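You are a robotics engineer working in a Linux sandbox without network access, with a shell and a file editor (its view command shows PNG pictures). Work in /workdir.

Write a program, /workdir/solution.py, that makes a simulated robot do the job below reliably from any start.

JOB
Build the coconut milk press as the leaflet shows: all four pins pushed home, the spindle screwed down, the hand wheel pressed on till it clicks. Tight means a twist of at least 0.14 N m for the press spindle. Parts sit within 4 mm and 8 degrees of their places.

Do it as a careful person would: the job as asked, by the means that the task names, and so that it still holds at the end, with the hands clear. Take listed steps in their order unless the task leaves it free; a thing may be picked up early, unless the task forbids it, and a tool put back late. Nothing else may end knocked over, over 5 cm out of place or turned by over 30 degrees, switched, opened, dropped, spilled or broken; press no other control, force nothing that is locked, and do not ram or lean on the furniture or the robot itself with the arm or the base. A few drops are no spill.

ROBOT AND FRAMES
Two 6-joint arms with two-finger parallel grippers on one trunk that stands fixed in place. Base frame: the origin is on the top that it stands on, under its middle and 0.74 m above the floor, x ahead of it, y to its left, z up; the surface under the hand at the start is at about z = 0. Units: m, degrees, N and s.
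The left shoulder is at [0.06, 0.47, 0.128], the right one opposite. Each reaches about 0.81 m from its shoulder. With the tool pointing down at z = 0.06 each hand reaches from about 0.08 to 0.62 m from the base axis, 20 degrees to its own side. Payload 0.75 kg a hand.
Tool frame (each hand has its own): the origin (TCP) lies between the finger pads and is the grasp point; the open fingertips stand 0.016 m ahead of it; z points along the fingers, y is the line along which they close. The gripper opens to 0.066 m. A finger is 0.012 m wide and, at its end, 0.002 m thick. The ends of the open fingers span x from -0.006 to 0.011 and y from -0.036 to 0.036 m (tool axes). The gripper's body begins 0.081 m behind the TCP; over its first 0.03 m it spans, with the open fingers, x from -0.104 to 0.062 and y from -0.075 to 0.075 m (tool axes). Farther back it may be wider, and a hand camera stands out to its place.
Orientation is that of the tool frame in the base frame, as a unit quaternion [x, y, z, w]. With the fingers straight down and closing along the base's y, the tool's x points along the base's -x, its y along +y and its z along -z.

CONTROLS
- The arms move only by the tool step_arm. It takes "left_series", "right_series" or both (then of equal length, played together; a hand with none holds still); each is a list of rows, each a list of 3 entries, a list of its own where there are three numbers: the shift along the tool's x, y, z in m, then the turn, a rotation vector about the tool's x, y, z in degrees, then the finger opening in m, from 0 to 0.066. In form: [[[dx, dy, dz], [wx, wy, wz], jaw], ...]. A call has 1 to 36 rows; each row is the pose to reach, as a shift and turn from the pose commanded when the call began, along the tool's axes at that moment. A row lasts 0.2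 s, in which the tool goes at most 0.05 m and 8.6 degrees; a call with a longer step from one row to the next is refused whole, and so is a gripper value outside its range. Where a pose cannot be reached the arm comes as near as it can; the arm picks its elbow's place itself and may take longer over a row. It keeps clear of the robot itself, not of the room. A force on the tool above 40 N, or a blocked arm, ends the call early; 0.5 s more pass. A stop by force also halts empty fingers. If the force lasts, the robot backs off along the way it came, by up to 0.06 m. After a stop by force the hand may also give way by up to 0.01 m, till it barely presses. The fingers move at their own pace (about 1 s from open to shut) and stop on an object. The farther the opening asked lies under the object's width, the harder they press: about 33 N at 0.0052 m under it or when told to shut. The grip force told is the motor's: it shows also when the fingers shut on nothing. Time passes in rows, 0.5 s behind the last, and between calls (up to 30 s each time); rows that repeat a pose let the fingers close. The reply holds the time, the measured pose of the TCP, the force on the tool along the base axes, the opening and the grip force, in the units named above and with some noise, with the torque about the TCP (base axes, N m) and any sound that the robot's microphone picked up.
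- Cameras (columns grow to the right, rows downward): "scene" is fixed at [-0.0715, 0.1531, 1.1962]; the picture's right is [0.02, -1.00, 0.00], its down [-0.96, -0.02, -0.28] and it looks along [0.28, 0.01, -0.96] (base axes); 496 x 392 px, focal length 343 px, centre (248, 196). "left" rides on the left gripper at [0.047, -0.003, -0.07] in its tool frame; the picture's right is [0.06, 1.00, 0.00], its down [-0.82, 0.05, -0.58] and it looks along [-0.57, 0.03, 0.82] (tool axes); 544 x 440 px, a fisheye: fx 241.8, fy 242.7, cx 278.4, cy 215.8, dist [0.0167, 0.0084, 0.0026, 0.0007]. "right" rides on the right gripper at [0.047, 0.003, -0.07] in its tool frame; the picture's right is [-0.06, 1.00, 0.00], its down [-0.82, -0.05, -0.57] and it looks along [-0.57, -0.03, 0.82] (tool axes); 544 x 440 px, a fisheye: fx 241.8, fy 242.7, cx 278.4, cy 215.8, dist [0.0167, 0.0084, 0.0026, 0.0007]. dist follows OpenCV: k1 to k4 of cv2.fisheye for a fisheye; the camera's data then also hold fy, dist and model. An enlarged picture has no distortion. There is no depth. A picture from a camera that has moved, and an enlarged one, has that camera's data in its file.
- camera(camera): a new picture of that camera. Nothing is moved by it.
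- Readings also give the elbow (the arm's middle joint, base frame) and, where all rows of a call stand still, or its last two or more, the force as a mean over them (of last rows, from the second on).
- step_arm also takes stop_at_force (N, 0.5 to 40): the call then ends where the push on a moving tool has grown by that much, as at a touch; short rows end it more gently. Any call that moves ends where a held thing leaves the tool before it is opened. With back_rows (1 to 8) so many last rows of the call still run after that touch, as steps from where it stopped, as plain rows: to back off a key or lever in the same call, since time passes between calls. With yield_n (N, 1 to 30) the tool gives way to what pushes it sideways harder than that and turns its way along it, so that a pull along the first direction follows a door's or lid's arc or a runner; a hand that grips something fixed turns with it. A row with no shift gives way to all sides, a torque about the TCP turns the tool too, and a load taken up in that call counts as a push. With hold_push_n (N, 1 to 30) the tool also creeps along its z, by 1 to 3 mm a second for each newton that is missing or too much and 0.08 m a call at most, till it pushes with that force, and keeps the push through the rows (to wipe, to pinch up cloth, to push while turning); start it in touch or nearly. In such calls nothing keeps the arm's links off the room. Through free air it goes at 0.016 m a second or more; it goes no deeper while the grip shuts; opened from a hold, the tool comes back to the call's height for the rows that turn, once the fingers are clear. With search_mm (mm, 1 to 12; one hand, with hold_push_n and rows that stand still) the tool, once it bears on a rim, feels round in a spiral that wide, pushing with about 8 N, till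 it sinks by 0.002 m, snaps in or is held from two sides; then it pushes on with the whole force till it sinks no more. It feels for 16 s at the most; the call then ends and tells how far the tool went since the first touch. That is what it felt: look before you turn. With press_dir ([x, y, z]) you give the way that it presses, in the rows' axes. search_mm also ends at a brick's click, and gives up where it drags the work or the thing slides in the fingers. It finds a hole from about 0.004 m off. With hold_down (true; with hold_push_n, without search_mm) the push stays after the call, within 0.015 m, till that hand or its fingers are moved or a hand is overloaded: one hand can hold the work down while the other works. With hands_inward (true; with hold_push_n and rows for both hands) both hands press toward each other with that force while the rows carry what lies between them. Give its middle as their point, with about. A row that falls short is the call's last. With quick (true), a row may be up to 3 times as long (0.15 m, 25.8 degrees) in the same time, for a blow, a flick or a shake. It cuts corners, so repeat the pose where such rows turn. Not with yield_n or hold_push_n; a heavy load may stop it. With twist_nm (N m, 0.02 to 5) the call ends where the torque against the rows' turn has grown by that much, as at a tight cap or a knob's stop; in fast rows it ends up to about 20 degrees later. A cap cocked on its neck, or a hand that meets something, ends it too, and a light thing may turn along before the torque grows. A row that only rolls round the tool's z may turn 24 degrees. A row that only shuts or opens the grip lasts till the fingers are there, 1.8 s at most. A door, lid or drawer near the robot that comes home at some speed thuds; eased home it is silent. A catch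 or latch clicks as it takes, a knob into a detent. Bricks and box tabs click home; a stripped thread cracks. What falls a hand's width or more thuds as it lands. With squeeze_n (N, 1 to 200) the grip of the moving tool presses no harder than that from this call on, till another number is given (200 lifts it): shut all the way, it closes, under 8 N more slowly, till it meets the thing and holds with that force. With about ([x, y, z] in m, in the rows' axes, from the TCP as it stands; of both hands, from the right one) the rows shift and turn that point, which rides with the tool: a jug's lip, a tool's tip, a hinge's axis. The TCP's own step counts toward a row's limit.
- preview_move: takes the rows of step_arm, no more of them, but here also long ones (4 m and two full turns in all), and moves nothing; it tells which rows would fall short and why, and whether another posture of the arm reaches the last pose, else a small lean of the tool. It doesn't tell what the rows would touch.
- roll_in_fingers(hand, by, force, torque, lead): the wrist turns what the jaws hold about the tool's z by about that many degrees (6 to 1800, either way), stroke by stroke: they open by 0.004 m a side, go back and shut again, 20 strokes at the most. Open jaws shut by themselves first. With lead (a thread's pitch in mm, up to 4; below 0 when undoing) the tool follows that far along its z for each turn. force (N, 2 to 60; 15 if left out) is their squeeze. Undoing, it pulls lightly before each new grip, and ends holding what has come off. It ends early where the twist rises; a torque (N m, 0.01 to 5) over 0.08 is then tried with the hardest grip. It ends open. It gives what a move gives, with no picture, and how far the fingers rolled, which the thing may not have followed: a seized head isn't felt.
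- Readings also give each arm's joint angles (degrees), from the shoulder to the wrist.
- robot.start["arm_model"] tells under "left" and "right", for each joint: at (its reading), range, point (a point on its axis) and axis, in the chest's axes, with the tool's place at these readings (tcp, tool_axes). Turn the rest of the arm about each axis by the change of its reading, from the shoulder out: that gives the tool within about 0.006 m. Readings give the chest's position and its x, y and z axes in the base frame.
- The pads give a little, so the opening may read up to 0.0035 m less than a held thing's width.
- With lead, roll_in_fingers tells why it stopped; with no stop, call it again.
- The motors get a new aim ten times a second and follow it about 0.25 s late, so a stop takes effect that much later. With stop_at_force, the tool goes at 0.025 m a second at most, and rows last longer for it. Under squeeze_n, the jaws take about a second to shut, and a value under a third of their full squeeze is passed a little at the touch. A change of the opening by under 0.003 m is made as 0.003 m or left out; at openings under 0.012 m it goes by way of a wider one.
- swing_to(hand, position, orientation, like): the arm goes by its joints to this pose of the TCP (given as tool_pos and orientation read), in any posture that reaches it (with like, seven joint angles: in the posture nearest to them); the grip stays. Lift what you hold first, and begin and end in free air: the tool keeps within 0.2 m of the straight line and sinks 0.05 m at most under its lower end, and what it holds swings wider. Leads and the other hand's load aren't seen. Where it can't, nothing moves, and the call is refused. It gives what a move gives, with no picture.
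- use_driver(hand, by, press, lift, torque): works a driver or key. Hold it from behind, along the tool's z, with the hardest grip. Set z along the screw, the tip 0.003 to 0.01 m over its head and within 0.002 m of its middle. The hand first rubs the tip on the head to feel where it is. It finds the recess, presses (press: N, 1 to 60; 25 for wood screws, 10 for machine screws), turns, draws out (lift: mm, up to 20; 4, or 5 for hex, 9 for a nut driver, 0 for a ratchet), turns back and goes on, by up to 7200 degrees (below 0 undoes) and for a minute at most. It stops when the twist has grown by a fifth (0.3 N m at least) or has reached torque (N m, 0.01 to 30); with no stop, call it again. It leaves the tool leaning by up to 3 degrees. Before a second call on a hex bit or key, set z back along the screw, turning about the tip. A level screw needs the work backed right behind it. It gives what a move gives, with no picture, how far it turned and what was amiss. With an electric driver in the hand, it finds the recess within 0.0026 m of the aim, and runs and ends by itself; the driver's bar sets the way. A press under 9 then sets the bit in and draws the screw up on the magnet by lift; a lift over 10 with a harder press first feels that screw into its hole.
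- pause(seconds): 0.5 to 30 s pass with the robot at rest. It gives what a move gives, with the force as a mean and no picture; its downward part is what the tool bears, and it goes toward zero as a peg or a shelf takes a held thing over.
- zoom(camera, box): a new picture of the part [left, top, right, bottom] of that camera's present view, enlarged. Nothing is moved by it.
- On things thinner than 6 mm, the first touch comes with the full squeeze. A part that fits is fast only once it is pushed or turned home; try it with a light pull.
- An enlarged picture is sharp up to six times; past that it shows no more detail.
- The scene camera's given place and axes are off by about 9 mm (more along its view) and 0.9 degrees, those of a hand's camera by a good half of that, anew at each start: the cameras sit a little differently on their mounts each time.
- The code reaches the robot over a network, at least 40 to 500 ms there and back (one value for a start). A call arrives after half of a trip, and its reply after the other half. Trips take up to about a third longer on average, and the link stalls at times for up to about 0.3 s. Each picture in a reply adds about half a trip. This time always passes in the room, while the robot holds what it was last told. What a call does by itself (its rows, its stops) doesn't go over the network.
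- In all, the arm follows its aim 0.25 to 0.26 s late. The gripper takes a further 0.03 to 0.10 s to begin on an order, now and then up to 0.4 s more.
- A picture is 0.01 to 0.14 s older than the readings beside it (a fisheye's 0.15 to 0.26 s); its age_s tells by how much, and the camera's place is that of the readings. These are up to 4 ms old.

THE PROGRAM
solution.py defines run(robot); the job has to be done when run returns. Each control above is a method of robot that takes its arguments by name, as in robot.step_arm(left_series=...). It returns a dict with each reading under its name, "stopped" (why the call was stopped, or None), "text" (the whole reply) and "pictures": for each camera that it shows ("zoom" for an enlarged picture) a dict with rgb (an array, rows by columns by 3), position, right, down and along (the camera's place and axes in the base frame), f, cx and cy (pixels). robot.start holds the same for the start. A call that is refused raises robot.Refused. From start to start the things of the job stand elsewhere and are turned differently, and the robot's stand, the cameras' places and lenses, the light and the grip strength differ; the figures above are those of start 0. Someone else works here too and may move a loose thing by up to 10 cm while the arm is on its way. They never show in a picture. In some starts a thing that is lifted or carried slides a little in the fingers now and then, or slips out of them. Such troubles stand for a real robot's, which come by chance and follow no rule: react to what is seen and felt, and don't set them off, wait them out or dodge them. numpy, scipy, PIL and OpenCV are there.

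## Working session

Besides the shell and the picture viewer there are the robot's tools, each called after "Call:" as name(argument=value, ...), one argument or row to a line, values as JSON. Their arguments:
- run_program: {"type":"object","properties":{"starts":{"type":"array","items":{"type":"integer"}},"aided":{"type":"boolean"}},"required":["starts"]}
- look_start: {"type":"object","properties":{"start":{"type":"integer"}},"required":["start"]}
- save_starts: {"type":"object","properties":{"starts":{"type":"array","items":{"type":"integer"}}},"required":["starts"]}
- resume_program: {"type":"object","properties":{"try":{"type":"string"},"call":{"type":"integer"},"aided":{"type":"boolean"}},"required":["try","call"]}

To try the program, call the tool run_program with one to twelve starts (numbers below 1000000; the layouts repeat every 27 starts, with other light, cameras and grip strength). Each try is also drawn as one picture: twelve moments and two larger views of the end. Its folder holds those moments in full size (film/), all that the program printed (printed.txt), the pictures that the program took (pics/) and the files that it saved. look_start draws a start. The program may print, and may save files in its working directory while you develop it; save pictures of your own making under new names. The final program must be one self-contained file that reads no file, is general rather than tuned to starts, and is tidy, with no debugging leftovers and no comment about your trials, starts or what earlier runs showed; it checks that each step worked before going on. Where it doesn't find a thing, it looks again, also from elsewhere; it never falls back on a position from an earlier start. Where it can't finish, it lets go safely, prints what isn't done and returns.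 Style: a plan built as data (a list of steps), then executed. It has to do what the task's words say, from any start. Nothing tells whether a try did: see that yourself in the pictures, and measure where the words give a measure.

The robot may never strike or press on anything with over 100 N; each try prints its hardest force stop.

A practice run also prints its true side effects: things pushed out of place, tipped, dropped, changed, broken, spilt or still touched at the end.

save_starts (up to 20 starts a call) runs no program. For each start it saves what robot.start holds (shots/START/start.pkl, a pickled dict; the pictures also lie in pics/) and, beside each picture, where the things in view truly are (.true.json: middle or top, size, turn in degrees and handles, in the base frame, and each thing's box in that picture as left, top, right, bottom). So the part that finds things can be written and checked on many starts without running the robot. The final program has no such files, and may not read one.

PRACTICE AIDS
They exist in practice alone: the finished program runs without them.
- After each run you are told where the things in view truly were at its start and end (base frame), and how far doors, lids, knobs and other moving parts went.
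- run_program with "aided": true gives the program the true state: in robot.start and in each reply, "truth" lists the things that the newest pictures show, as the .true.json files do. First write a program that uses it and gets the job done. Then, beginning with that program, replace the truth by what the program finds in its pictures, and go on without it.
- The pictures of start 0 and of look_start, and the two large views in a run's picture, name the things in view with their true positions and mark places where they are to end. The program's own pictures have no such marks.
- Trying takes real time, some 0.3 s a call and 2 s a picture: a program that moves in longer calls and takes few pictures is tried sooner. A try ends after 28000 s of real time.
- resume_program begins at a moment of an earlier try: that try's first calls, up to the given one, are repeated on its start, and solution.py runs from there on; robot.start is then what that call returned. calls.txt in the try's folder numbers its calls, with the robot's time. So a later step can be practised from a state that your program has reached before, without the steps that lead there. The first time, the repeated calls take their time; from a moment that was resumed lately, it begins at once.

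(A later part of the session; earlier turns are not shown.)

View /tmp/a.png

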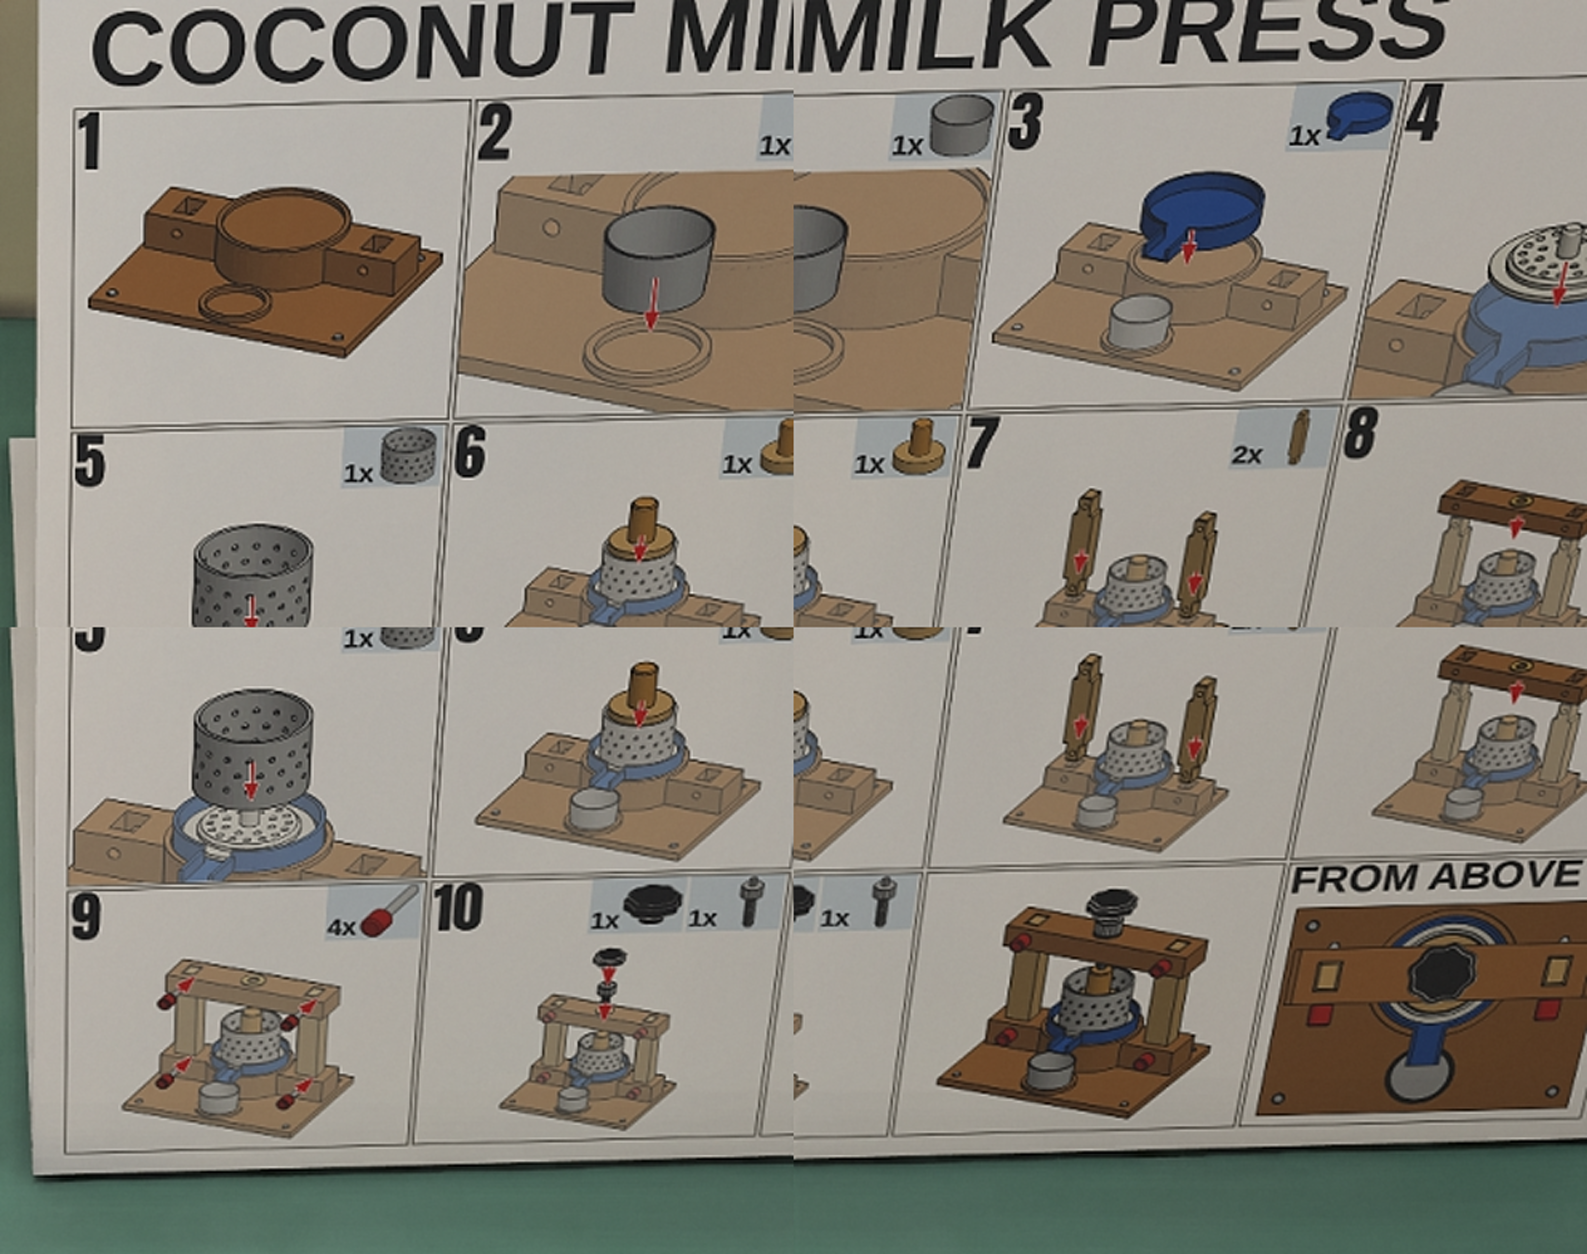

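View /tmp/b.png

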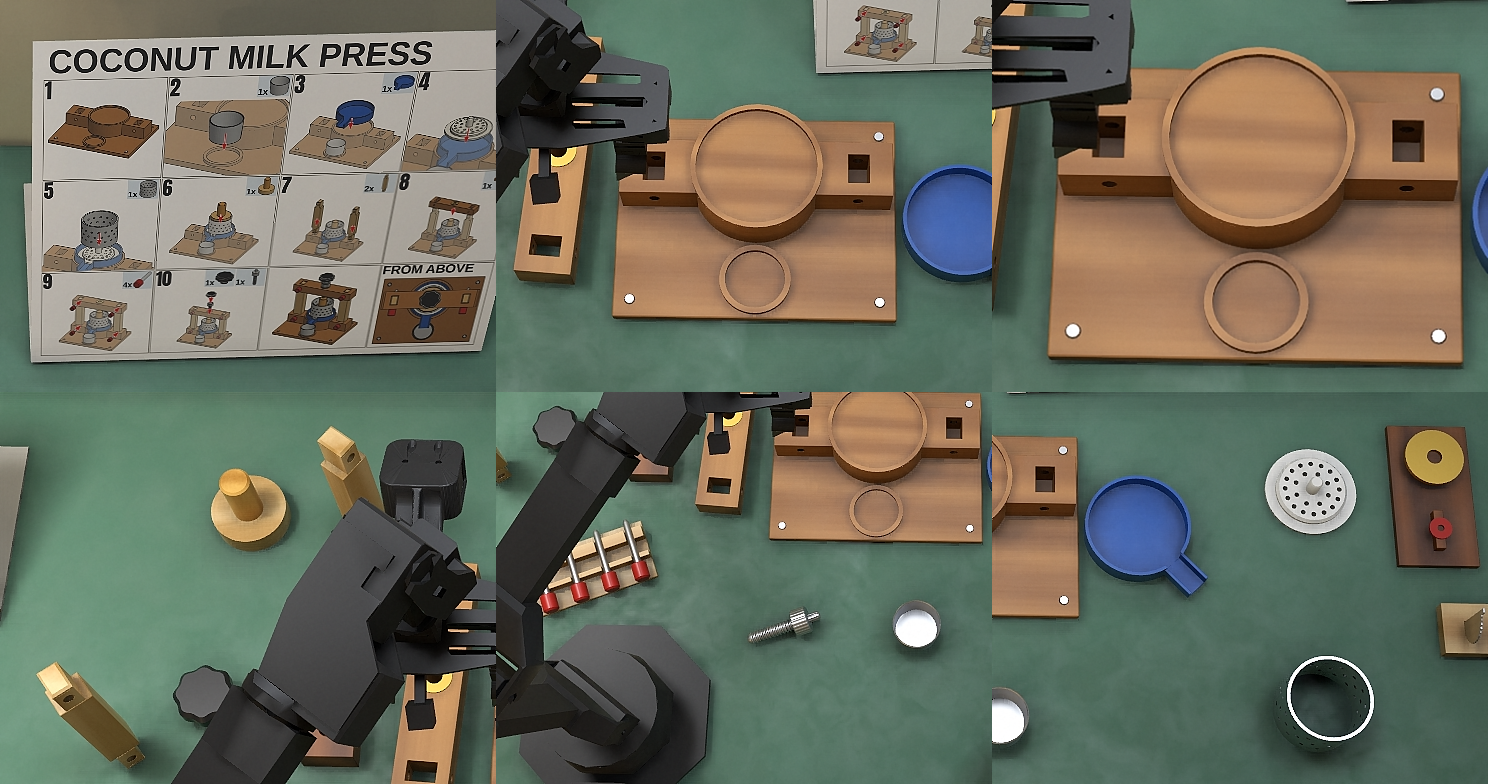

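View /workdir/runs/002_start0/film.png

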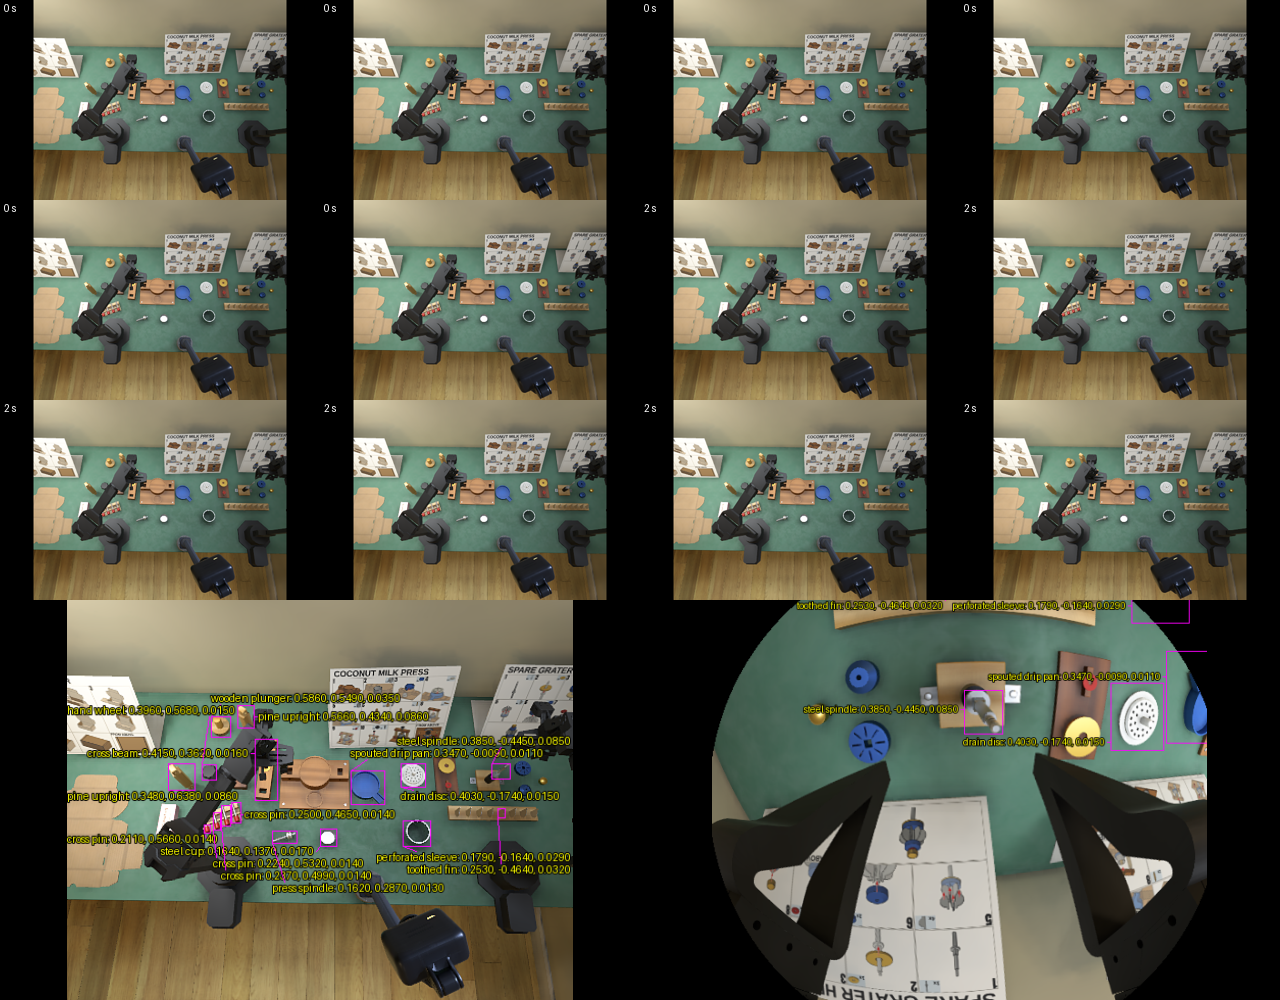

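```bash
cd /workdir; python3 -c "
import cv2,numpy as np,pickle,json
for g in range(2):
    ims=[]
    for s in range(g*10,g*10+10):
        d=pickle.load(open(f'shots/{s}/start.pkl','rb'))
        im=d['pictures']['scene']['rgb'][40:330,:,::-1].copy()
        cv2.putText(im,str(s),(5,20),0,0.7,(0,0,255),2)
        ims.append(im)
    ims+= [ims[0]*0]*2
    cv2.imwrite(f'/tmp/g{g}.png',np.vstack([np.hstack(ims[i*3:i*3+3]) for i in range(4)]))
import collections
T=collections.defaultdict(list)
for s in range(20):
    d=pickle.load(open(f'shots/{s}/start.pkl','rb'))
    p=d['pictures']['scene']
    print(s,d['left_tool_pos'],d['right_tool_pos'],p['position'],p['along'],p['f'],d['pictures']['left']['f'],d['pictures']['left']['cx'],d['chest position'],d['arm_model']['left']['point'][1],d['arm_model']['right']['point'][1])
    for t in json.load(open(f'shots/{s}/pics/000_scene.true.json'))['things']:
        T[t['name']].append((s,t['centre'],t['size'],t['yaw'],t['tilt']))
for k,v in T.items():
    print(k)
    for x in v: print('  ',x)
" > /tmp/o.txt; head -20 /tmp/o.txt; grep -v '^ ' /tmp/o.txt | tail -n +21; sed -n 21,400p /tmp/o.txt | tr -d '[](),' | cut -c1-80
```

```text
0 [0.2827, 0.3089, 0.3304] [0.3957, -0.4701, 0.2043] [-0.0715  0.1531  1.1962] [ 0.2792  0.0063 -0.9602] 342.7 241.8 278.4 [-0.0002, -0.0001, 0.1281] [0.06, 0.47, 0.0] [0.06, -0.47, 0.0]
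1 [0.3271, 0.2612, 0.2891] [0.396, -0.47, 0.2044] [ 0.0209 -0.514   0.9672] [ 0.2691  0.5103 -0.8168] 472.6 241.8 278.4 [0.0001, -0.0001, 0.128] [0.06, 0.47, 0.0] [0.06, -0.47, 0.0]
2 [0.2758, 0.3151, 0.3528] [0.3956, -0.4704, 0.2044] [0.0161 0.0907 1.2154] [ 0.1857 -0.0283 -0.9822] 432.6 241.8 278.4 [-0.0003, 0.0001, 0.1279] [0.06, 0.47, 0.0] [0.06, -0.47, 0.0]
3 [0.3188, 0.3585, 0.3175] [0.3958, -0.4701, 0.2049] [-0.1792 -0.3134  1.4965] [ 0.2759  0.2542 -0.927 ] 538.5 241.8 278.4 [-0.0, 0.0, 0.1282] [0.06, 0.47, 0.0] [0.06, -0.47, 0.0]
4 [0.3794, 0.4072, 0.3075] [0.2892, -0.0193, 0.2291] [ 0.0835 -0.4434  0.9223] [ 0.2265  0.5033 -0.8339] 420.4 241.8 278.4 [-0.0, -0.0003, 0.1281] [0.06, 0.47, 0.0] [0.06, -0.47, 0.0]
5 [0.2604, 0.3796, 0.3366] [0.3959, -0.4694, 0.2047] [0.0373 0.0609 1.2002] [ 0.1937 -0.0586 -0.9793] 336.7 241.8 278.4 [-0.0001, -0.0001, 0.128] [0.06, 0.47, 0.0] [0.06, -0.47, 0.0]
6 [0.2836, 0.3084, 0.308] [0.3957, -0.4696, 0.205] [-0.2263  0.0719  1.541 ] [ 0.2933 -0.0164 -0.9559] 538.5 241.8 278.4 [-0.0, -0.0001, 0.1281] [0.06, 0.47, 0.0] [0.06, -0.47, 0.0]
7 [0.3427, 0.4433, 0.3395] [0.2902, -0.0094, 0.2287] [-0.2223 -0.8005  0.9326] [ 0.4006  0.6634 -0.632 ] 538.5 241.8 278.4 [-0.0001, -0.0, 0.1281] [0.06, 0.47, 0.0] [0.06, -0.47, 0.0]
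8 [0.293, 0.4216, 0.3152] [0.3957, -0.4697, 0.2044] [-0.1424 -0.0508  1.1593] [ 0.3485  0.0596 -0.9354] 418.8 241.8 278.4 [-0.0001, 0.0, 0.1281] [0.06, 0.47, 0.0] [0.06, -0.47, 0.0]
9 [0.3134, 0.3285, 0.2863] [0.3526, -0.0395, 0.229] [-0.1666 -0.0672  1.4844] [ 0.2726  0.1037 -0.9565] 499.1 241.8 278.4 [-0.0001, 0.0002, 0.1281] [0.06, 0.47, 0.0] [0.06, -0.47, 0.0]
10 [0.287, 0.422, 0.307] [0.3955, -0.4699, 0.2048] [ 0.0065 -0.0097  1.1718] [ 0.1804  0.0206 -0.9834] 404.7 241.8 278.4 [0.0001, -0.0001, 0.128] [0.06, 0.47, 0.0] [0.06, -0.47, 0.0]
11 [0.292, 0.3998, 0.2828] [0.3958, -0.4697, 0.2047] [ 0.0422 -0.0138  1.182 ] [ 0.1758  0.0313 -0.9839] 386.4 241.8 278.4 [-0.0, 0.0004, 0.128] [0.06, 0.47, 0.0] [0.06, -0.47, 0.0]
12 [0.3195, 0.3074, 0.2326] [0.3957, -0.4694, 0.2047] [-0.0556  0.1604  1.1736] [ 0.2939 -0.0671 -0.9535] 428.3 241.8 278.4 [-0.0, -0.0002, 0.1279] [0.06, 0.47, 0.0] [0.06, -0.47, 0.0]
13 [0.3067, 0.2854, 0.344] [0.2899, -0.0105, 0.2286] [ 0.0558 -0.5095  0.8871] [ 0.2313  0.5596 -0.7958] 411.8 241.8 278.4 [0.0002, 0.0, 0.1279] [0.06, 0.47, 0.0] [0.06, -0.47, 0.0]
14 [0.3237, 0.495, 0.3246] [0.3957, -0.4699, 0.2048] [ 0.0222 -0.1358  1.1426] [ 0.2493  0.1454 -0.9574] 369.3 241.8 278.4 [-0.0, -0.0002, 0.1281] [0.06, 0.47, 0.0] [0.06, -0.47, 0.0]
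15 [0.2875, 0.3042, 0.341] [0.3962, -0.4697, 0.2053] [ 0.0052 -0.1914  1.2392] [ 0.2418  0.2591 -0.9351] 417.3 241.8 278.4 [0.0001, -0.0, 0.128] [0.06, 0.47, 0.0] [0.06, -0.47, 0.0]
16 [0.284, 0.3667, 0.3409] [0.3956, -0.4699, 0.2045] [ 0.0073 -0.0321  1.2025] [ 0.2635  0.0987 -0.9596] 372.0 241.8 278.4 [0.0002, 0.0001, 0.1282] [0.06, 0.47, 0.0] [0.06, -0.47, 0.0]
17 [0.2957, 0.3802, 0.3073] [0.3959, -0.4708, 0.2042] [-0.0891 -0.0802  1.1939] [ 0.3237  0.0891 -0.942 ] 419.9 241.8 278.4 [-0.0001, -0.0, 0.128] [0.06, 0.47, 0.0] [0.06, -0.47, 0.0]
18 [0.3435, 0.3781, 0.2573] [0.3959, -0.4697, 0.2046] [-0.1076  0.0725  1.1308] [ 0.2985 -0.0415 -0.9535] 451.2 241.8 278.4 [-0.0001, 0.0001, 0.128] [0.06, 0.47, 0.0] [0.06, -0.47, 0.0]
19 [0.3468, 0.4619, 0.2867] [0.396, -0.4707, 0.2048] [-0.025  -0.1668  1.1274] [ 0.3389  0.2091 -0.9173] 389.3 241.8 278.4 [0.0002, 0.0, 0.1281] [0.06, 0.47, 0.0] [0.06, -0.47, 0.0]
steel cup
spouted drip pan
drain disc
perforated sleeve
wooden plunger
pine upright
cross beam
cross pin
press spindle
hand wheel
steel spindle
toothed fin
brass back plate
upright holder
pin rest
steel cup
   0 0.164 0.137 0.017 0.054 0.053 0.034 15.0 0
   1 0.317 -0.297 0.017 0.054 0.053 0.034 131.0 0
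   2 0.222 -0.042 0.017 0.054 0.053 0.034 151.0 0
   3 0.269 -0.087 0.017 0.054 0.053 0.034 111.0 0
   4 0.163 0.075 0.017 0.054 0.053 0.034 40.0 0
   5 0.135 0.037 0.017 0.054 0.053 0.034 2.0 0
   6 0.269 -0.13 0.017 0.054 0.053 0.034 135.0 0
   7 0.212 0.11 0.017 0.054 0.053 0.034 -75.0 0
   8 0.204 -0.064 0.017 0.054 0.053 0.034 -137.0 0
   9 0.189 0.048 0.017 0.054 0.053 0.034 -75.0 0
   10 0.443 -0.125 0.017 0.054 0.053 0.034 56.0 0
   11 0.173 0.026 0.017 0.054 0.053 0.034 -17.0 0
   12 0.193 -0.022 0.017 0.054 0.053 0.034 -7.0 0
   13 0.211 0.102 0.017 0.054 0.053 0.034 -89.0 0
   14 0.211 0.219 0.017 0.054 0.053 0.034 94.0 0
   15 0.164 -0.057 0.017 0.054 0.053 0.034 113.0 0
   16 0.283 -0.066 0.017 0.054 0.053 0.034 -111.0 0
   17 0.183 0.02 0.017 0.054 0.053 0.034 -167.0 0
   18 0.18 0.152 0.017 0.054 0.053 0.034 155.0 0
   19 0.434 -0.28 0.017 0.054 0.053 0.034 -145.0 0
spouted drip pan
   0 0.347 -0.009 0.011 0.104 0.136 0.022 -46.0 0
   1 0.429 -0.122 0.011 0.104 0.136 0.022 -93.0 0
   2 0.434 -0.13 0.011 0.104 0.136 0.022 -90.0 0
   3 0.434 -0.13 0.011 0.104 0.136 0.022 -90.0 0
   4 0.439 -0.105 0.011 0.104 0.136 0.022 -149.0 0
   5 0.359 -0.133 0.011 0.104 0.136 0.022 -73.0 0
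   6 0.401 -0.064 0.011 0.104 0.136 0.022 -86.0 0
   7 0.437 -0.129 0.011 0.104 0.136 0.022 104.0 0
   8 0.395 -0.123 0.011 0.104 0.136 0.022 -111.0 0
   9 0.372 -0.127 0.011 0.104 0.136 0.022 102.0 0
   10 0.18 0.092 0.011 0.104 0.136 0.022 166.0 0
   11 0.366 -0.139 0.011 0.104 0.136 0.022 -104.0 0
   12 0.399 -0.112 0.011 0.104 0.136 0.022 -128.0 0
   13 0.441 -0.14 0.011 0.104 0.136 0.022 -85.0 0
   14 0.178 0.01 0.011 0.104 0.136 0.022 -157.0 0
   15 0.571 0.187 0.011 0.104 0.136 0.022 90.0 0
   16 0.42 -0.111 0.011 0.104 0.136 0.022 -121.0 0
   17 0.408 -0.119 0.011 0.104 0.136 0.022 -98.0 0
   18 0.376 -0.114 0.011 0.104 0.136 0.022 9.0 0
   19 0.434 -0.136 0.011 0.104 0.136 0.022 -107.0 0
drain disc
   0 0.403 -0.174 0.015 0.091 0.091 0.03 22.0 0
   1 0.453 -0.27 0.015 0.091 0.091 0.03 -27.0 0
   2 0.444 -0.268 0.015 0.091 0.091 0.03 22.0 0
   3 0.403 -0.282 0.015 0.091 0.091 0.03 -11.0 0
   4 0.262 -0.101 0.015 0.091 0.091 0.03 99.0 0
   5 0.387 -0.281 0.015 0.091 0.091 0.03 -103.0 0
   6 0.317 -0.238 0.015 0.091 0.091 0.03 5.0 0
   7 0.416 -0.272 0.015 0.091 0.091 0.03 66.0 0
   8 0.445 -0.262 0.015 0.091 0.091 0.03 2.0 0
   9 0.406 -0.277 0.015 0.091 0.091 0.03 -123.0 0
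   10 0.194 -0.065 0.015 0.091 0.091 0.03 -161.0 0
   11 0.41 -0.278 0.015 0.091 0.091 0.03 106.0 0
   12 0.431 -0.263 0.015 0.091 0.091 0.03 -88.0 0
   13 0.402 -0.279 0.015 0.091 0.091 0.03 -14.0 0
   14 0.432 -0.169 0.015 0.091 0.091 0.03 44.0 0
   15 0.325 -0.189 0.015 0.091 0.091 0.03 119.0 0
   16 0.113 -0.102 0.015 0.091 0.091 0.03 39.0 0
   17 0.391 -0.256 0.015 0.091 0.091 0.03 175.0 0
   18 0.131 -0.105 0.015 0.091 0.091 0.03 -115.0 0
   19 0.15 -0.179 0.015 0.091 0.091 0.03 67.0 0
perforated sleeve
   0 0.179 -0.164 0.029 0.079 0.079 0.058 -28.0 0
   1 0.243 -0.152 0.029 0.079 0.079 0.058 -3.0 0
   2 0.133 0.129 0.029 0.079 0.079 0.058 40.0 0
   3 0.179 -0.247 0.029 0.079 0.079 0.058 9.0 0
   4 0.337 -0.262 0.029 0.079 0.079 0.058 50.0 0
   5 0.21 -0.163 0.029 0.079 0.079 0.058 -14.0 0
   6 0.106 0.092 0.029 0.079 0.079 0.058 49.0 0
   7 0.221 -0.182 0.029 0.079 0.079 0.058 -35.0 0
   8 0.24 -0.258 0.029 0.079 0.079 0.058 -79.0 0
   9 0.103 -0.163 0.029 0.079 0.079 0.058 28.0 0
   10 0.169 -0.231 0.029 0.079 0.079 0.058 -114.0 0
   11 0.163 -0.161 0.029 0.079 0.079 0.058 57.0 0
   12 0.207 -0.195 0.029 0.079 0.079 0.058 4.0 0
   13 0.241 -0.115 0.029 0.079 0.079 0.058 -138.0 0
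   14 0.197 -0.222 0.029 0.079 0.079 0.058 -77.0 0
   15 0.169 0.09 0.029 0.079 0.079 0.058 -88.0 0
   16 0.105 0.121 0.029 0.079 0.079 0.058 77.0 0
   17 0.152 -0.1 0.029 0.079 0.079 0.058 64.0 0
   18 0.221 -0.236 0.029 0.079 0.079 0.058 -30.0 0
   19 0.198 -0.041 0.029 0.079 0.079 0.058 -50.0 0
wooden plunger
   0 0.586 0.549 0.035 0.07 0.07 0.07 103.0 0
   1 0.442 0.534 0.035 0.07 0.07 0.07 -132.0 0
   2 0.343 0.55 0.035 0.07 0.07 0.07 174.0 0
   3 0.413 0.523 0.035 0.07 0.07 0.07 30.0 0
   4 0.673 0.17 0.035 0.07 0.07 0.07 96.0 0
   5 0.451 0.561 0.035 0.07 0.07 0.07 -14.0 0
   6 0.557 0.212 0.035 0.07 0.07 0.07 95.0 0
   7 0.579 0.193 0.035 0.07 0.07 0.07 -92.0 0
   8 0.187 0.215 0.035 0.07 0.07 0.07 -169.0 0
   9 0.158 0.233 0.035 0.07 0.07 0.07 -92.0 0
   10 0.186 0.277 0.035 0.07 0.07 0.07 -154.0 0
   11 0.277 0.285 0.035 0.07 0.07 0.07 9.0 0
   12 0.111 0.328 0.035 0.07 0.07 0.07 -87.0 0
   13 0.596 0.313 0.035 0.07 0.07 0.07 36.0 0
   14 0.611 0.345 0.035 0.07 0.07 0.07 53.0 0
   15 0.16 0.208 0.035 0.07 0.07 0.07 -177.0 0
   16 0.363 0.594 0.035 0.07 0.07 0.07 144.0 0
   17 0.412 0.532 0.035 0.07 0.07 0.07 68.0 0
   18 0.583 0.292 0.035 0.07 0.07 0.07 -133.0 0
   19 0.608 0.396 0.035 0.07 0.07 0.07 -42.0 0
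pine upright
   0 0.566 0.434 0.086 0.03 0.026 0.172 -36.0 0
   0 0.348 0.638 0.086 0.03 0.026 0.172 127.0 0
   1 0.513 0.145 0.086 0.03 0.026 0.172 -172.0 0
   1 0.297 0.467 0.086 0.03 0.026 0.172 -169.0 0
   2 0.432 0.435 0.086 0.03 0.026 0.172 24.0 0
   2 0.476 0.11 0.086 0.03 0.026 0.172 -163.0 0
   3 0.057 0.224 0.086 0.03 0.026 0.172 142.0 0
   3 0.111 0.223 0.086 0.03 0.026 0.172 149.0 0
   4 0.137 0.205 0.086 0.03 0.026 0.172 -118.0 0
   4 0.219 0.185 0.086 0.03 0.026 0.172 -58.0 0
   5 0.518 0.153 0.086 0.03 0.026 0.172 120.0 0
   5 0.468 0.474 0.086 0.03 0.026 0.172 115.0 0
   6 0.146 0.249 0.086 0.03 0.026 0.172 21.0 0
   6 0.442 0.471 0.086 0.03 0.026 0.172 -147.0 0
   7 0.352 0.545 0.086 0.03 0.026 0.172 -54.0 0
   7 0.342 0.423 0.086 0.03 0.026 0.172 -128.0 0
   8 0.129 0.133 0.086 0.03 0.026 0.172 42.0 0
   8 0.16 0.361 0.086 0.03 0.026 0.172 -60.0 0
   9 0.382 0.449 0.086 0.03 0.026 0.172 20.0 0
   9 0.559 0.178 0.086 0.03 0.026 0.172 111.0 0
   10 0.398 0.42 0.086 0.03 0.026 0.172 117.0 0
   10 0.299 0.242 0.086 0.03 0.026 0.172 -174.0 0
   11 0.574 0.37 0.086 0.03 0.026 0.172 -94.0 0
   11 0.057 0.239 0.086 0.03 0.026 0.172 121.0 0
   12 0.554 0.114 0.086 0.03 0.026 0.172 59.0 0
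   12 0.563 0.178 0.086 0.03 0.026 0.172 -22.0 0
   13 0.477 0.126 0.086 0.03 0.026 0.172 15.0 0
   13 0.481 0.179 0.086 0.03 0.026 0.172 -136.0 0
   14 0.508 0.109 0.086 0.03 0.026 0.172 -160.0 0
   14 0.439 0.435 0.086 0.03 0.026 0.172 99.0 0
   15 0.03 0.252 0.015 0.03 0.026 0.172 -138.0 90
   15 0.104 0.32 0.086 0.03 0.026 0.172 115.0 0
   16 0.5 0.564 0.086 0.03 0.026 0.172 64.0 0
   16 0.509 0.476 0.086 0.03 0.026 0.172 178.0 0
   17 0.547 0.391 0.086 0.03 0.026 0.172 -23.0 0
   17 0.526 0.297 0.086 0.03 0.026 0.172 166.0 0
   18 0.256 0.186 0.086 0.03 0.026 0.172 -173.0 0
   18 0.158 0.294 0.086 0.03 0.026 0.172 19.0 0
   19 0.133 0.264 0.086 0.03 0.026 0.172 101.0 0
   19 0.455 0.447 0.086 0.03 0.026 0.172 30.0 0
cross beam
   0 0.415 0.362 0.016 0.23 0.05 0.032 -4.0 0
   1 0.349 0.251 0.016 0.23 0.05 0.032 -1.0 0
   2 0.526 0.244 0.016 0.23 0.05 0.032 -21.0 0
   3 0.36 0.261 0.016 0.23 0.05 0.032 3.0 0
   4 0.337 0.281 0.016 0.23 0.05 0.032 -1.0 0
   5 0.151 0.236 0.016 0.23 0.05 0.032 -91.0 0
   6 0.347 0.299 0.016 0.23 0.05 0.032 177.0 0
   7 0.264 0.266 0.016 0.23 0.05 0.032 -3.0 0
   8 0.387 0.273 0.016 0.23 0.05 0.032 1.0 0
   9 0.636 0.33 0.016 0.23 0.05 0.032 99.0 0
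   10 0.532 0.19 0.016 0.23 0.05 0.032 100.0 0
   11 0.609 0.234 0.016 0.23 0.05 0.032 -161.0 0
   12 0.376 0.253 0.016 0.23 0.05 0.032 169.0 0
   13 0.366 0.257 0.016 0.23 0.05 0.032 1.0 0
   14 0.552 0.216 0.016 0.23 0.05 0.032 -21.0 0
   15 0.504 0.545 0.016 0.23 0.05 0.032 -172.0 0
   16 0.315 0.323 0.016 0.23 0.05 0.032 -2.0 0
   17 0.336 0.26 0.016 0.23 0.05 0.032 8.0 0
   18 0.401 0.255 0.016 0.23 0.05 0.032 0.0 0
   19 0.485 0.261 0.016 0.23 0.05 0.032 6.0 0
cross pin
   0 0.211 0.566 0.014 0.018 0.018 0.076 -69.0 90
   0 0.224 0.532 0.014 0.018 0.018 0.076 -69.0 90
   0 0.237 0.499 0.014 0.018 0.018 0.076 -69.0 90
   0 0.25 0.465 0.014 0.018 0.018 0.076 -69.0 90
   1 0.264 0.418 0.014 0.018 0.018 0.076 -88.0 90
   1 0.265 0.382 0.014 0.018 0.018 0.076 -88.0 90
   1 0.267 0.346 0.014 0.018 0.018 0.076 -88.0 90
   1 0.268 0.31 0.014 0.018 0.018 0.076 -88.0 90
   2 0.221 0.467 0.014 0.018 0.018 0.076 -66.0 90
   2 0.236 0.434 0.014 0.018 0.018 0.076 -66.0 90
   2 0.25 0.401 0.014 0.018 0.018 0.076 -66.0 90
   2 0.265 0.368 0.014 0.018 0.018 0.076 -66.0 90
   3 0.261 0.486 0.014 0.018 0.018 0.076 -104.0 90
   3 0.252 0.451 0.014 0.018 0.018 0.076 -104.0 90
   3 0.243 0.416 0.014 0.018 0.018 0.076 -104.0 90
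   3 0.234 0.381 0.014 0.018 0.018 0.076 -104.0 90
   4 0.247 0.471 0.014 0.018 0.018 0.076 -102.0 90
   4 0.239 0.436 0.014 0.018 0.018 0.076 -102.0 90
   4 0.232 0.401 0.014 0.018 0.018 0.076 -102.0 90
   4 0.225 0.365 0.014 0.018 0.018 0.076 -102.0 90
   5 0.257 0.451 0.014 0.018 0.018 0.076 -98.0 90
   5 0.252 0.415 0.014 0.018 0.018 0.076 -98.0 90
   5 0.248 0.379 0.014 0.018 0.018 0.076 -98.0 90
   5 0.243 0.344 0.014 0.018 0.018 0.076 -98.0 90
   6 0.217 0.475 0.014 0.018 0.018 0.076 -72.0 90
   6 0.228 0.441 0.014 0.018 0.018 0.076 -72.0 90
   6 0.239 0.407 0.014 0.018 0.018 0.076 -72.0 90
   6 0.251 0.373 0.014 0.018 0.018 0.076 -72.0 90
   7 0.24 0.466 0.014 0.018 0.018 0.076 -86.0 90
   7 0.242 0.43 0.014 0.018 0.018 0.076 -86.0 90
   7 0.245 0.394 0.014 0.018 0.018 0.076 -86.0 90
   7 0.247 0.358 0.014 0.018 0.018 0.076 -86.0 90
   8 0.27 0.461 0.014 0.018 0.018 0.076 -94.0 90
   8 0.268 0.425 0.014 0.018 0.018 0.076 -94.0 90
   8 0.266 0.389 0.014 0.018 0.018 0.076 -94.0 90
   8 0.263 0.353 0.014 0.018 0.018 0.076 -94.0 90
   9 0.226 0.471 0.014 0.018 0.018 0.076 -88.0 90
   9 0.228 0.435 0.014 0.018 0.018 0.076 -88.0 90
   9 0.229 0.4 0.014 0.018 0.018 0.076 -88.0 90
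   9 0.231 0.364 0.014 0.018 0.018 0.076 -88.0 90
   10 0.221 0.474 0.014 0.018 0.018 0.076 -85.0 90
   10 0.224 0.438 0.014 0.018 0.018 0.076 -85.0 90
   10 0.227 0.402 0.014 0.018 0.018 0.076 -85.0 90
   10 0.23 0.366 0.014 0.018 0.018 0.076 -85.0 90
   11 0.257 0.471 0.014 0.018 0.018 0.076 -98.0 90
   11 0.252 0.435 0.014 0.018 0.018 0.076 -98.0 90
   11 0.247 0.4 0.014 0.018 0.018 0.076 -98.0 90
   11 0.242 0.364 0.014 0.018 0.018 0.076 -98.0 90
   12 0.264 0.469 0.014 0.018 0.018 0.076 -91.0 90
   12 0.263 0.433 0.014 0.018 0.018 0.076 -91.0 90
   12 0.262 0.397 0.014 0.018 0.018 0.076 -91.0 90
   12 0.262 0.361 0.014 0.018 0.018 0.076 -91.0 90
   13 0.162 0.343 0.014 0.018 0.018 0.076 -82.0 90
   13 0.167 0.307 0.014 0.018 0.018 0.076 -82.0 90
   13 0.172 0.272 0.014 0.018 0.018 0.076 -82.0 90
   13 0.177 0.236 0.014 0.018 0.018 0.076 -82.0 90
   14 0.268 0.416 0.014 0.018 0.018 0.076 -93.0 90
   14 0.266 0.38 0.014 0.018 0.018 0.076 -93.0 90
   14 0.264 0.344 0.014 0.018 0.018 0.076 -93.0 90
   14 0.262 0.308 0.014 0.018 0.018 0.076 -93.0 90
   15 0.266 0.469 0.014 0.018 0.018 0.076 -90.0 90
   15 0.266 0.433 0.014 0.018 0.018 0.076 -90.0 90
   15 0.266 0.397 0.014 0.018 0.018 0.076 -90.0 90
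   15 0.265 0.361 0.014 0.018 0.018 0.076 -90.0 90
   16 0.216 0.536 0.014 0.018 0.018 0.076 -83.0 90
   16 0.22 0.5 0.014 0.018 0.018 0.076 -83.0 90
   16 0.224 0.464 0.014 0.018 0.018 0.076 -83.0 90
   16 0.229 0.428 0.014 0.018 0.018 0.076 -83.0 90
   17 0.258 0.457 0.014 0.018 0.018 0.076 -96.0 90
   17 0.255 0.421 0.014 0.018 0.018 0.076 -96.0 90
   17 0.251 0.385 0.014 0.018 0.018 0.076 -96.0 90
   17 0.247 0.349 0.014 0.018 0.018 0.076 -96.0 90
   18 0.263 0.456 0.014 0.018 0.018 0.076 -93.0 90
   18 0.261 0.42 0.014 0.018 0.018 0.076 -93.0 90
   18 0.259 0.385 0.014 0.018 0.018 0.076 -93.0 90
   18 0.258 0.349 0.014 0.018 0.018 0.076 -93.0 90
   19 0.264 0.456 0.014 0.018 0.018 0.076 -85.0 90
   19 0.267 0.42 0.014 0.018 0.018 0.076 -85.0 90
   19 0.27 0.384 0.014 0.018 0.018 0.076 -85.0 90
   19 0.273 0.348 0.014 0.018 0.018 0.076 -85.0 90
press spindle
   0 0.162 0.287 0.013 0.03 0.03 0.086 162.0 81
   1 0.591 0.291 0.013 0.03 0.03 0.086 -23.0 81
   2 0.171 0.267 0.013 0.03 0.03 0.086 161.0 81
   3 0.612 0.375 0.013 0.03 0.03 0.086 -28.0 81
   4 0.507 0.105 0.013 0.03 0.03 0.086 -76.0 81
   5 0.608 0.255 0.013 0.03 0.03 0.086 -84.0 81
   6 0.499 0.131 0.013 0.03 0.03 0.086 -26.0 81
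   7 0.481 0.059 0.013 0.03 0.03 0.086 176.0 81
   8 0.381 0.496 0.013 0.03 0.03 0.086 -11.0 81
   9 0.489 0.146 0.013 0.03 0.03 0.086 -35.0 81
   10 0.34 0.556 0.013 0.03 0.03 0.086 -13.0 81
   11 0.226 0.179 0.013 0.03 0.03 0.086 -60.0 81
   12 0.526 0.556 0.013 0.03 0.03 0.086 34.0 81
   13 0.128 0.122 0.013 0.03 0.03 0.086 168.0 81
   14 0.142 0.357 0.013 0.03 0.03 0.086 -34.0 81
   15 0.615 0.296 0.013 0.03 0.03 0.086 -60.0 81
   16 0.57 0.185 0.013 0.03 0.03 0.086 -22.0 81
   17 0.185 0.092 0.013 0.03 0.03 0.086 -68.0 81
   18 0.364 0.488 0.013 0.03 0.03 0.086 -91.0 81
   19 0.043 0.327 0.013 0.03 0.03 0.086 -139.0 81
hand wheel
   0 0.396 0.568 0.015 0.056 0.056 0.03 -165.0 0
   1 0.149 0.342 0.015 0.056 0.056 0.03 -87.0 0
   2 0.593 0.5 0.015 0.056 0.056 0.03 96.0 0
   3 0.537 0.551 0.015 0.056 0.056 0.03 90.0 0
   4 0.417 0.436 0.015 0.056 0.056 0.03 -107.0 0
   5 0.559 0.449 0.015 0.056 0.056 0.03 -151.0 0
   6 0.556 0.489 0.015 0.056 0.056 0.03 7.0 0
   7 0.459 0.471 0.015 0.056 0.056 0.03 -92.0 0
   8 0.507 0.483 0.015 0.056 0.056 0.03 -101.0 0
   9 0.263 0.267 0.015 0.056 0.056 0.03 47.0 0
   10 0.497 0.502 0.015 0.056 0.056 0.03 106.0 0
   11 0.347 0.581 0.015 0.056 0.056 0.03 -65.0 0
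   12 0.635 0.328 0.015 0.056 0.056 0.03 -101.0 0
   13 0.379 0.536 0.015 0.056 0.056 0.03 -147.0 0
   14 0.421 0.551 0.015 0.056 0.056 0.03 -115.0 0
   15 0.558 0.405 0.015 0.056 0.056 0.03 168.0 0
   16 0.526 0.302 0.015 0.056 0.056 0.03 -87.0 0
   17 0.572 0.513 0.015 0.056 0.056 0.03 -160.0 0
   18 0.648 0.4 0.015 0.056 0.056 0.03 105.0 0
   19 0.423 0.557 0.015 0.056 0.056 0.03 -61.0 0
steel spindle
   0 0.385 -0.445 0.085 0.024 0.024 0.146 -90.0 0
   1 0.385 -0.545 0.085 0.024 0.024 0.146 -90.0 0
   2 0.385 -0.545 0.085 0.024 0.024 0.146 -90.0 0
   3 0.385 -0.545 0.085 0.024 0.024 0.146 -90.0 0
   5 0.385 -0.545 0.085 0.024 0.024 0.146 -90.0 0
   6 0.385 -0.495 0.085 0.024 0.024 0.146 -90.0 0
   8 0.385 -0.545 0.085 0.024 0.024 0.146 -90.0 0
   10 0.385 -0.545 0.085 0.024 0.024 0.146 -90.0 0
   11 0.385 -0.545 0.085 0.024 0.024 0.146 -90.0 0
   12 0.385 -0.545 0.085 0.024 0.024 0.146 -90.0 0
   14 0.385 -0.545 0.085 0.024 0.024 0.146 -90.0 0
   15 0.385 -0.545 0.085 0.024 0.024 0.146 -90.0 0
   16 0.385 -0.495 0.085 0.024 0.024 0.146 -90.0 0
   17 0.385 -0.545 0.085 0.024 0.024 0.146 -90.0 0
   18 0.385 -0.545 0.085 0.024 0.024 0.146 -90.0 0
   19 0.385 -0.545 0.085 0.024 0.024 0.146 -90.0 0
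toothed fin
   0 0.253 -0.464 0.032 0.026 0.002 0.056 180.0 0
   6 0.253 -0.476 0.032 0.026 0.002 0.056 -180.0 0
   16 0.253 -0.476 0.032 0.026 0.002 0.056 -180.0 0
brass back plate
   1 0.435 -0.395 0.02 0.058 0.058 0.004 0.0 0
   2 0.435 -0.395 0.02 0.058 0.058 0.004 0.0 0
   3 0.435 -0.395 0.02 0.058 0.058 0.004 0.0 0
   5 0.435 -0.395 0.02 0.058 0.058 0.004 0.0 0
   8 0.435 -0.395 0.02 0.058 0.058 0.004 0.0 0
   10 0.435 -0.395 0.02 0.058 0.058 0.004 0.0 0
   11 0.435 -0.395 0.02 0.058 0.058 0.004 0.0 0
   12 0.435 -0.395 0.02 0.058 0.058 0.004 0.0 0
   14 0.435 -0.395 0.02 0.058 0.058 0.004 0.0 0
   15 0.435 -0.395 0.02 0.058 0.058 0.004 0.0 0
   17 0.435 -0.395 0.02 0.058 0.058 0.004 0.0 0
   18 0.435 -0.395 0.02 0.058 0.058 0.004 0.0 0
   19 0.435 -0.395 0.02 0.058 0.058 0.004 0.0 0
upright holder
   4 0.42 0.355 0.014 0.05 0.164 0.028 -90.0 0
   7 0.42 0.355 0.014 0.05 0.164 0.028 -90.0 0
   9 0.42 0.355 0.014 0.05 0.164 0.028 -90.0 0
   13 0.42 0.355 0.014 0.05 0.164 0.028 -90.0 0
pin rest
   4 0.235 0.418 0.01 0.14 0.072 0.019 -102.0 0
   7 0.242 0.412 0.01 0.14 0.072 0.019 -86.0 0
   9 0.228 0.417 0.01 0.14 0.072 0.019 -88.0 0
   13 0.168 0.289 0.01 0.14 0.072 0.019 -82.0 0
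```

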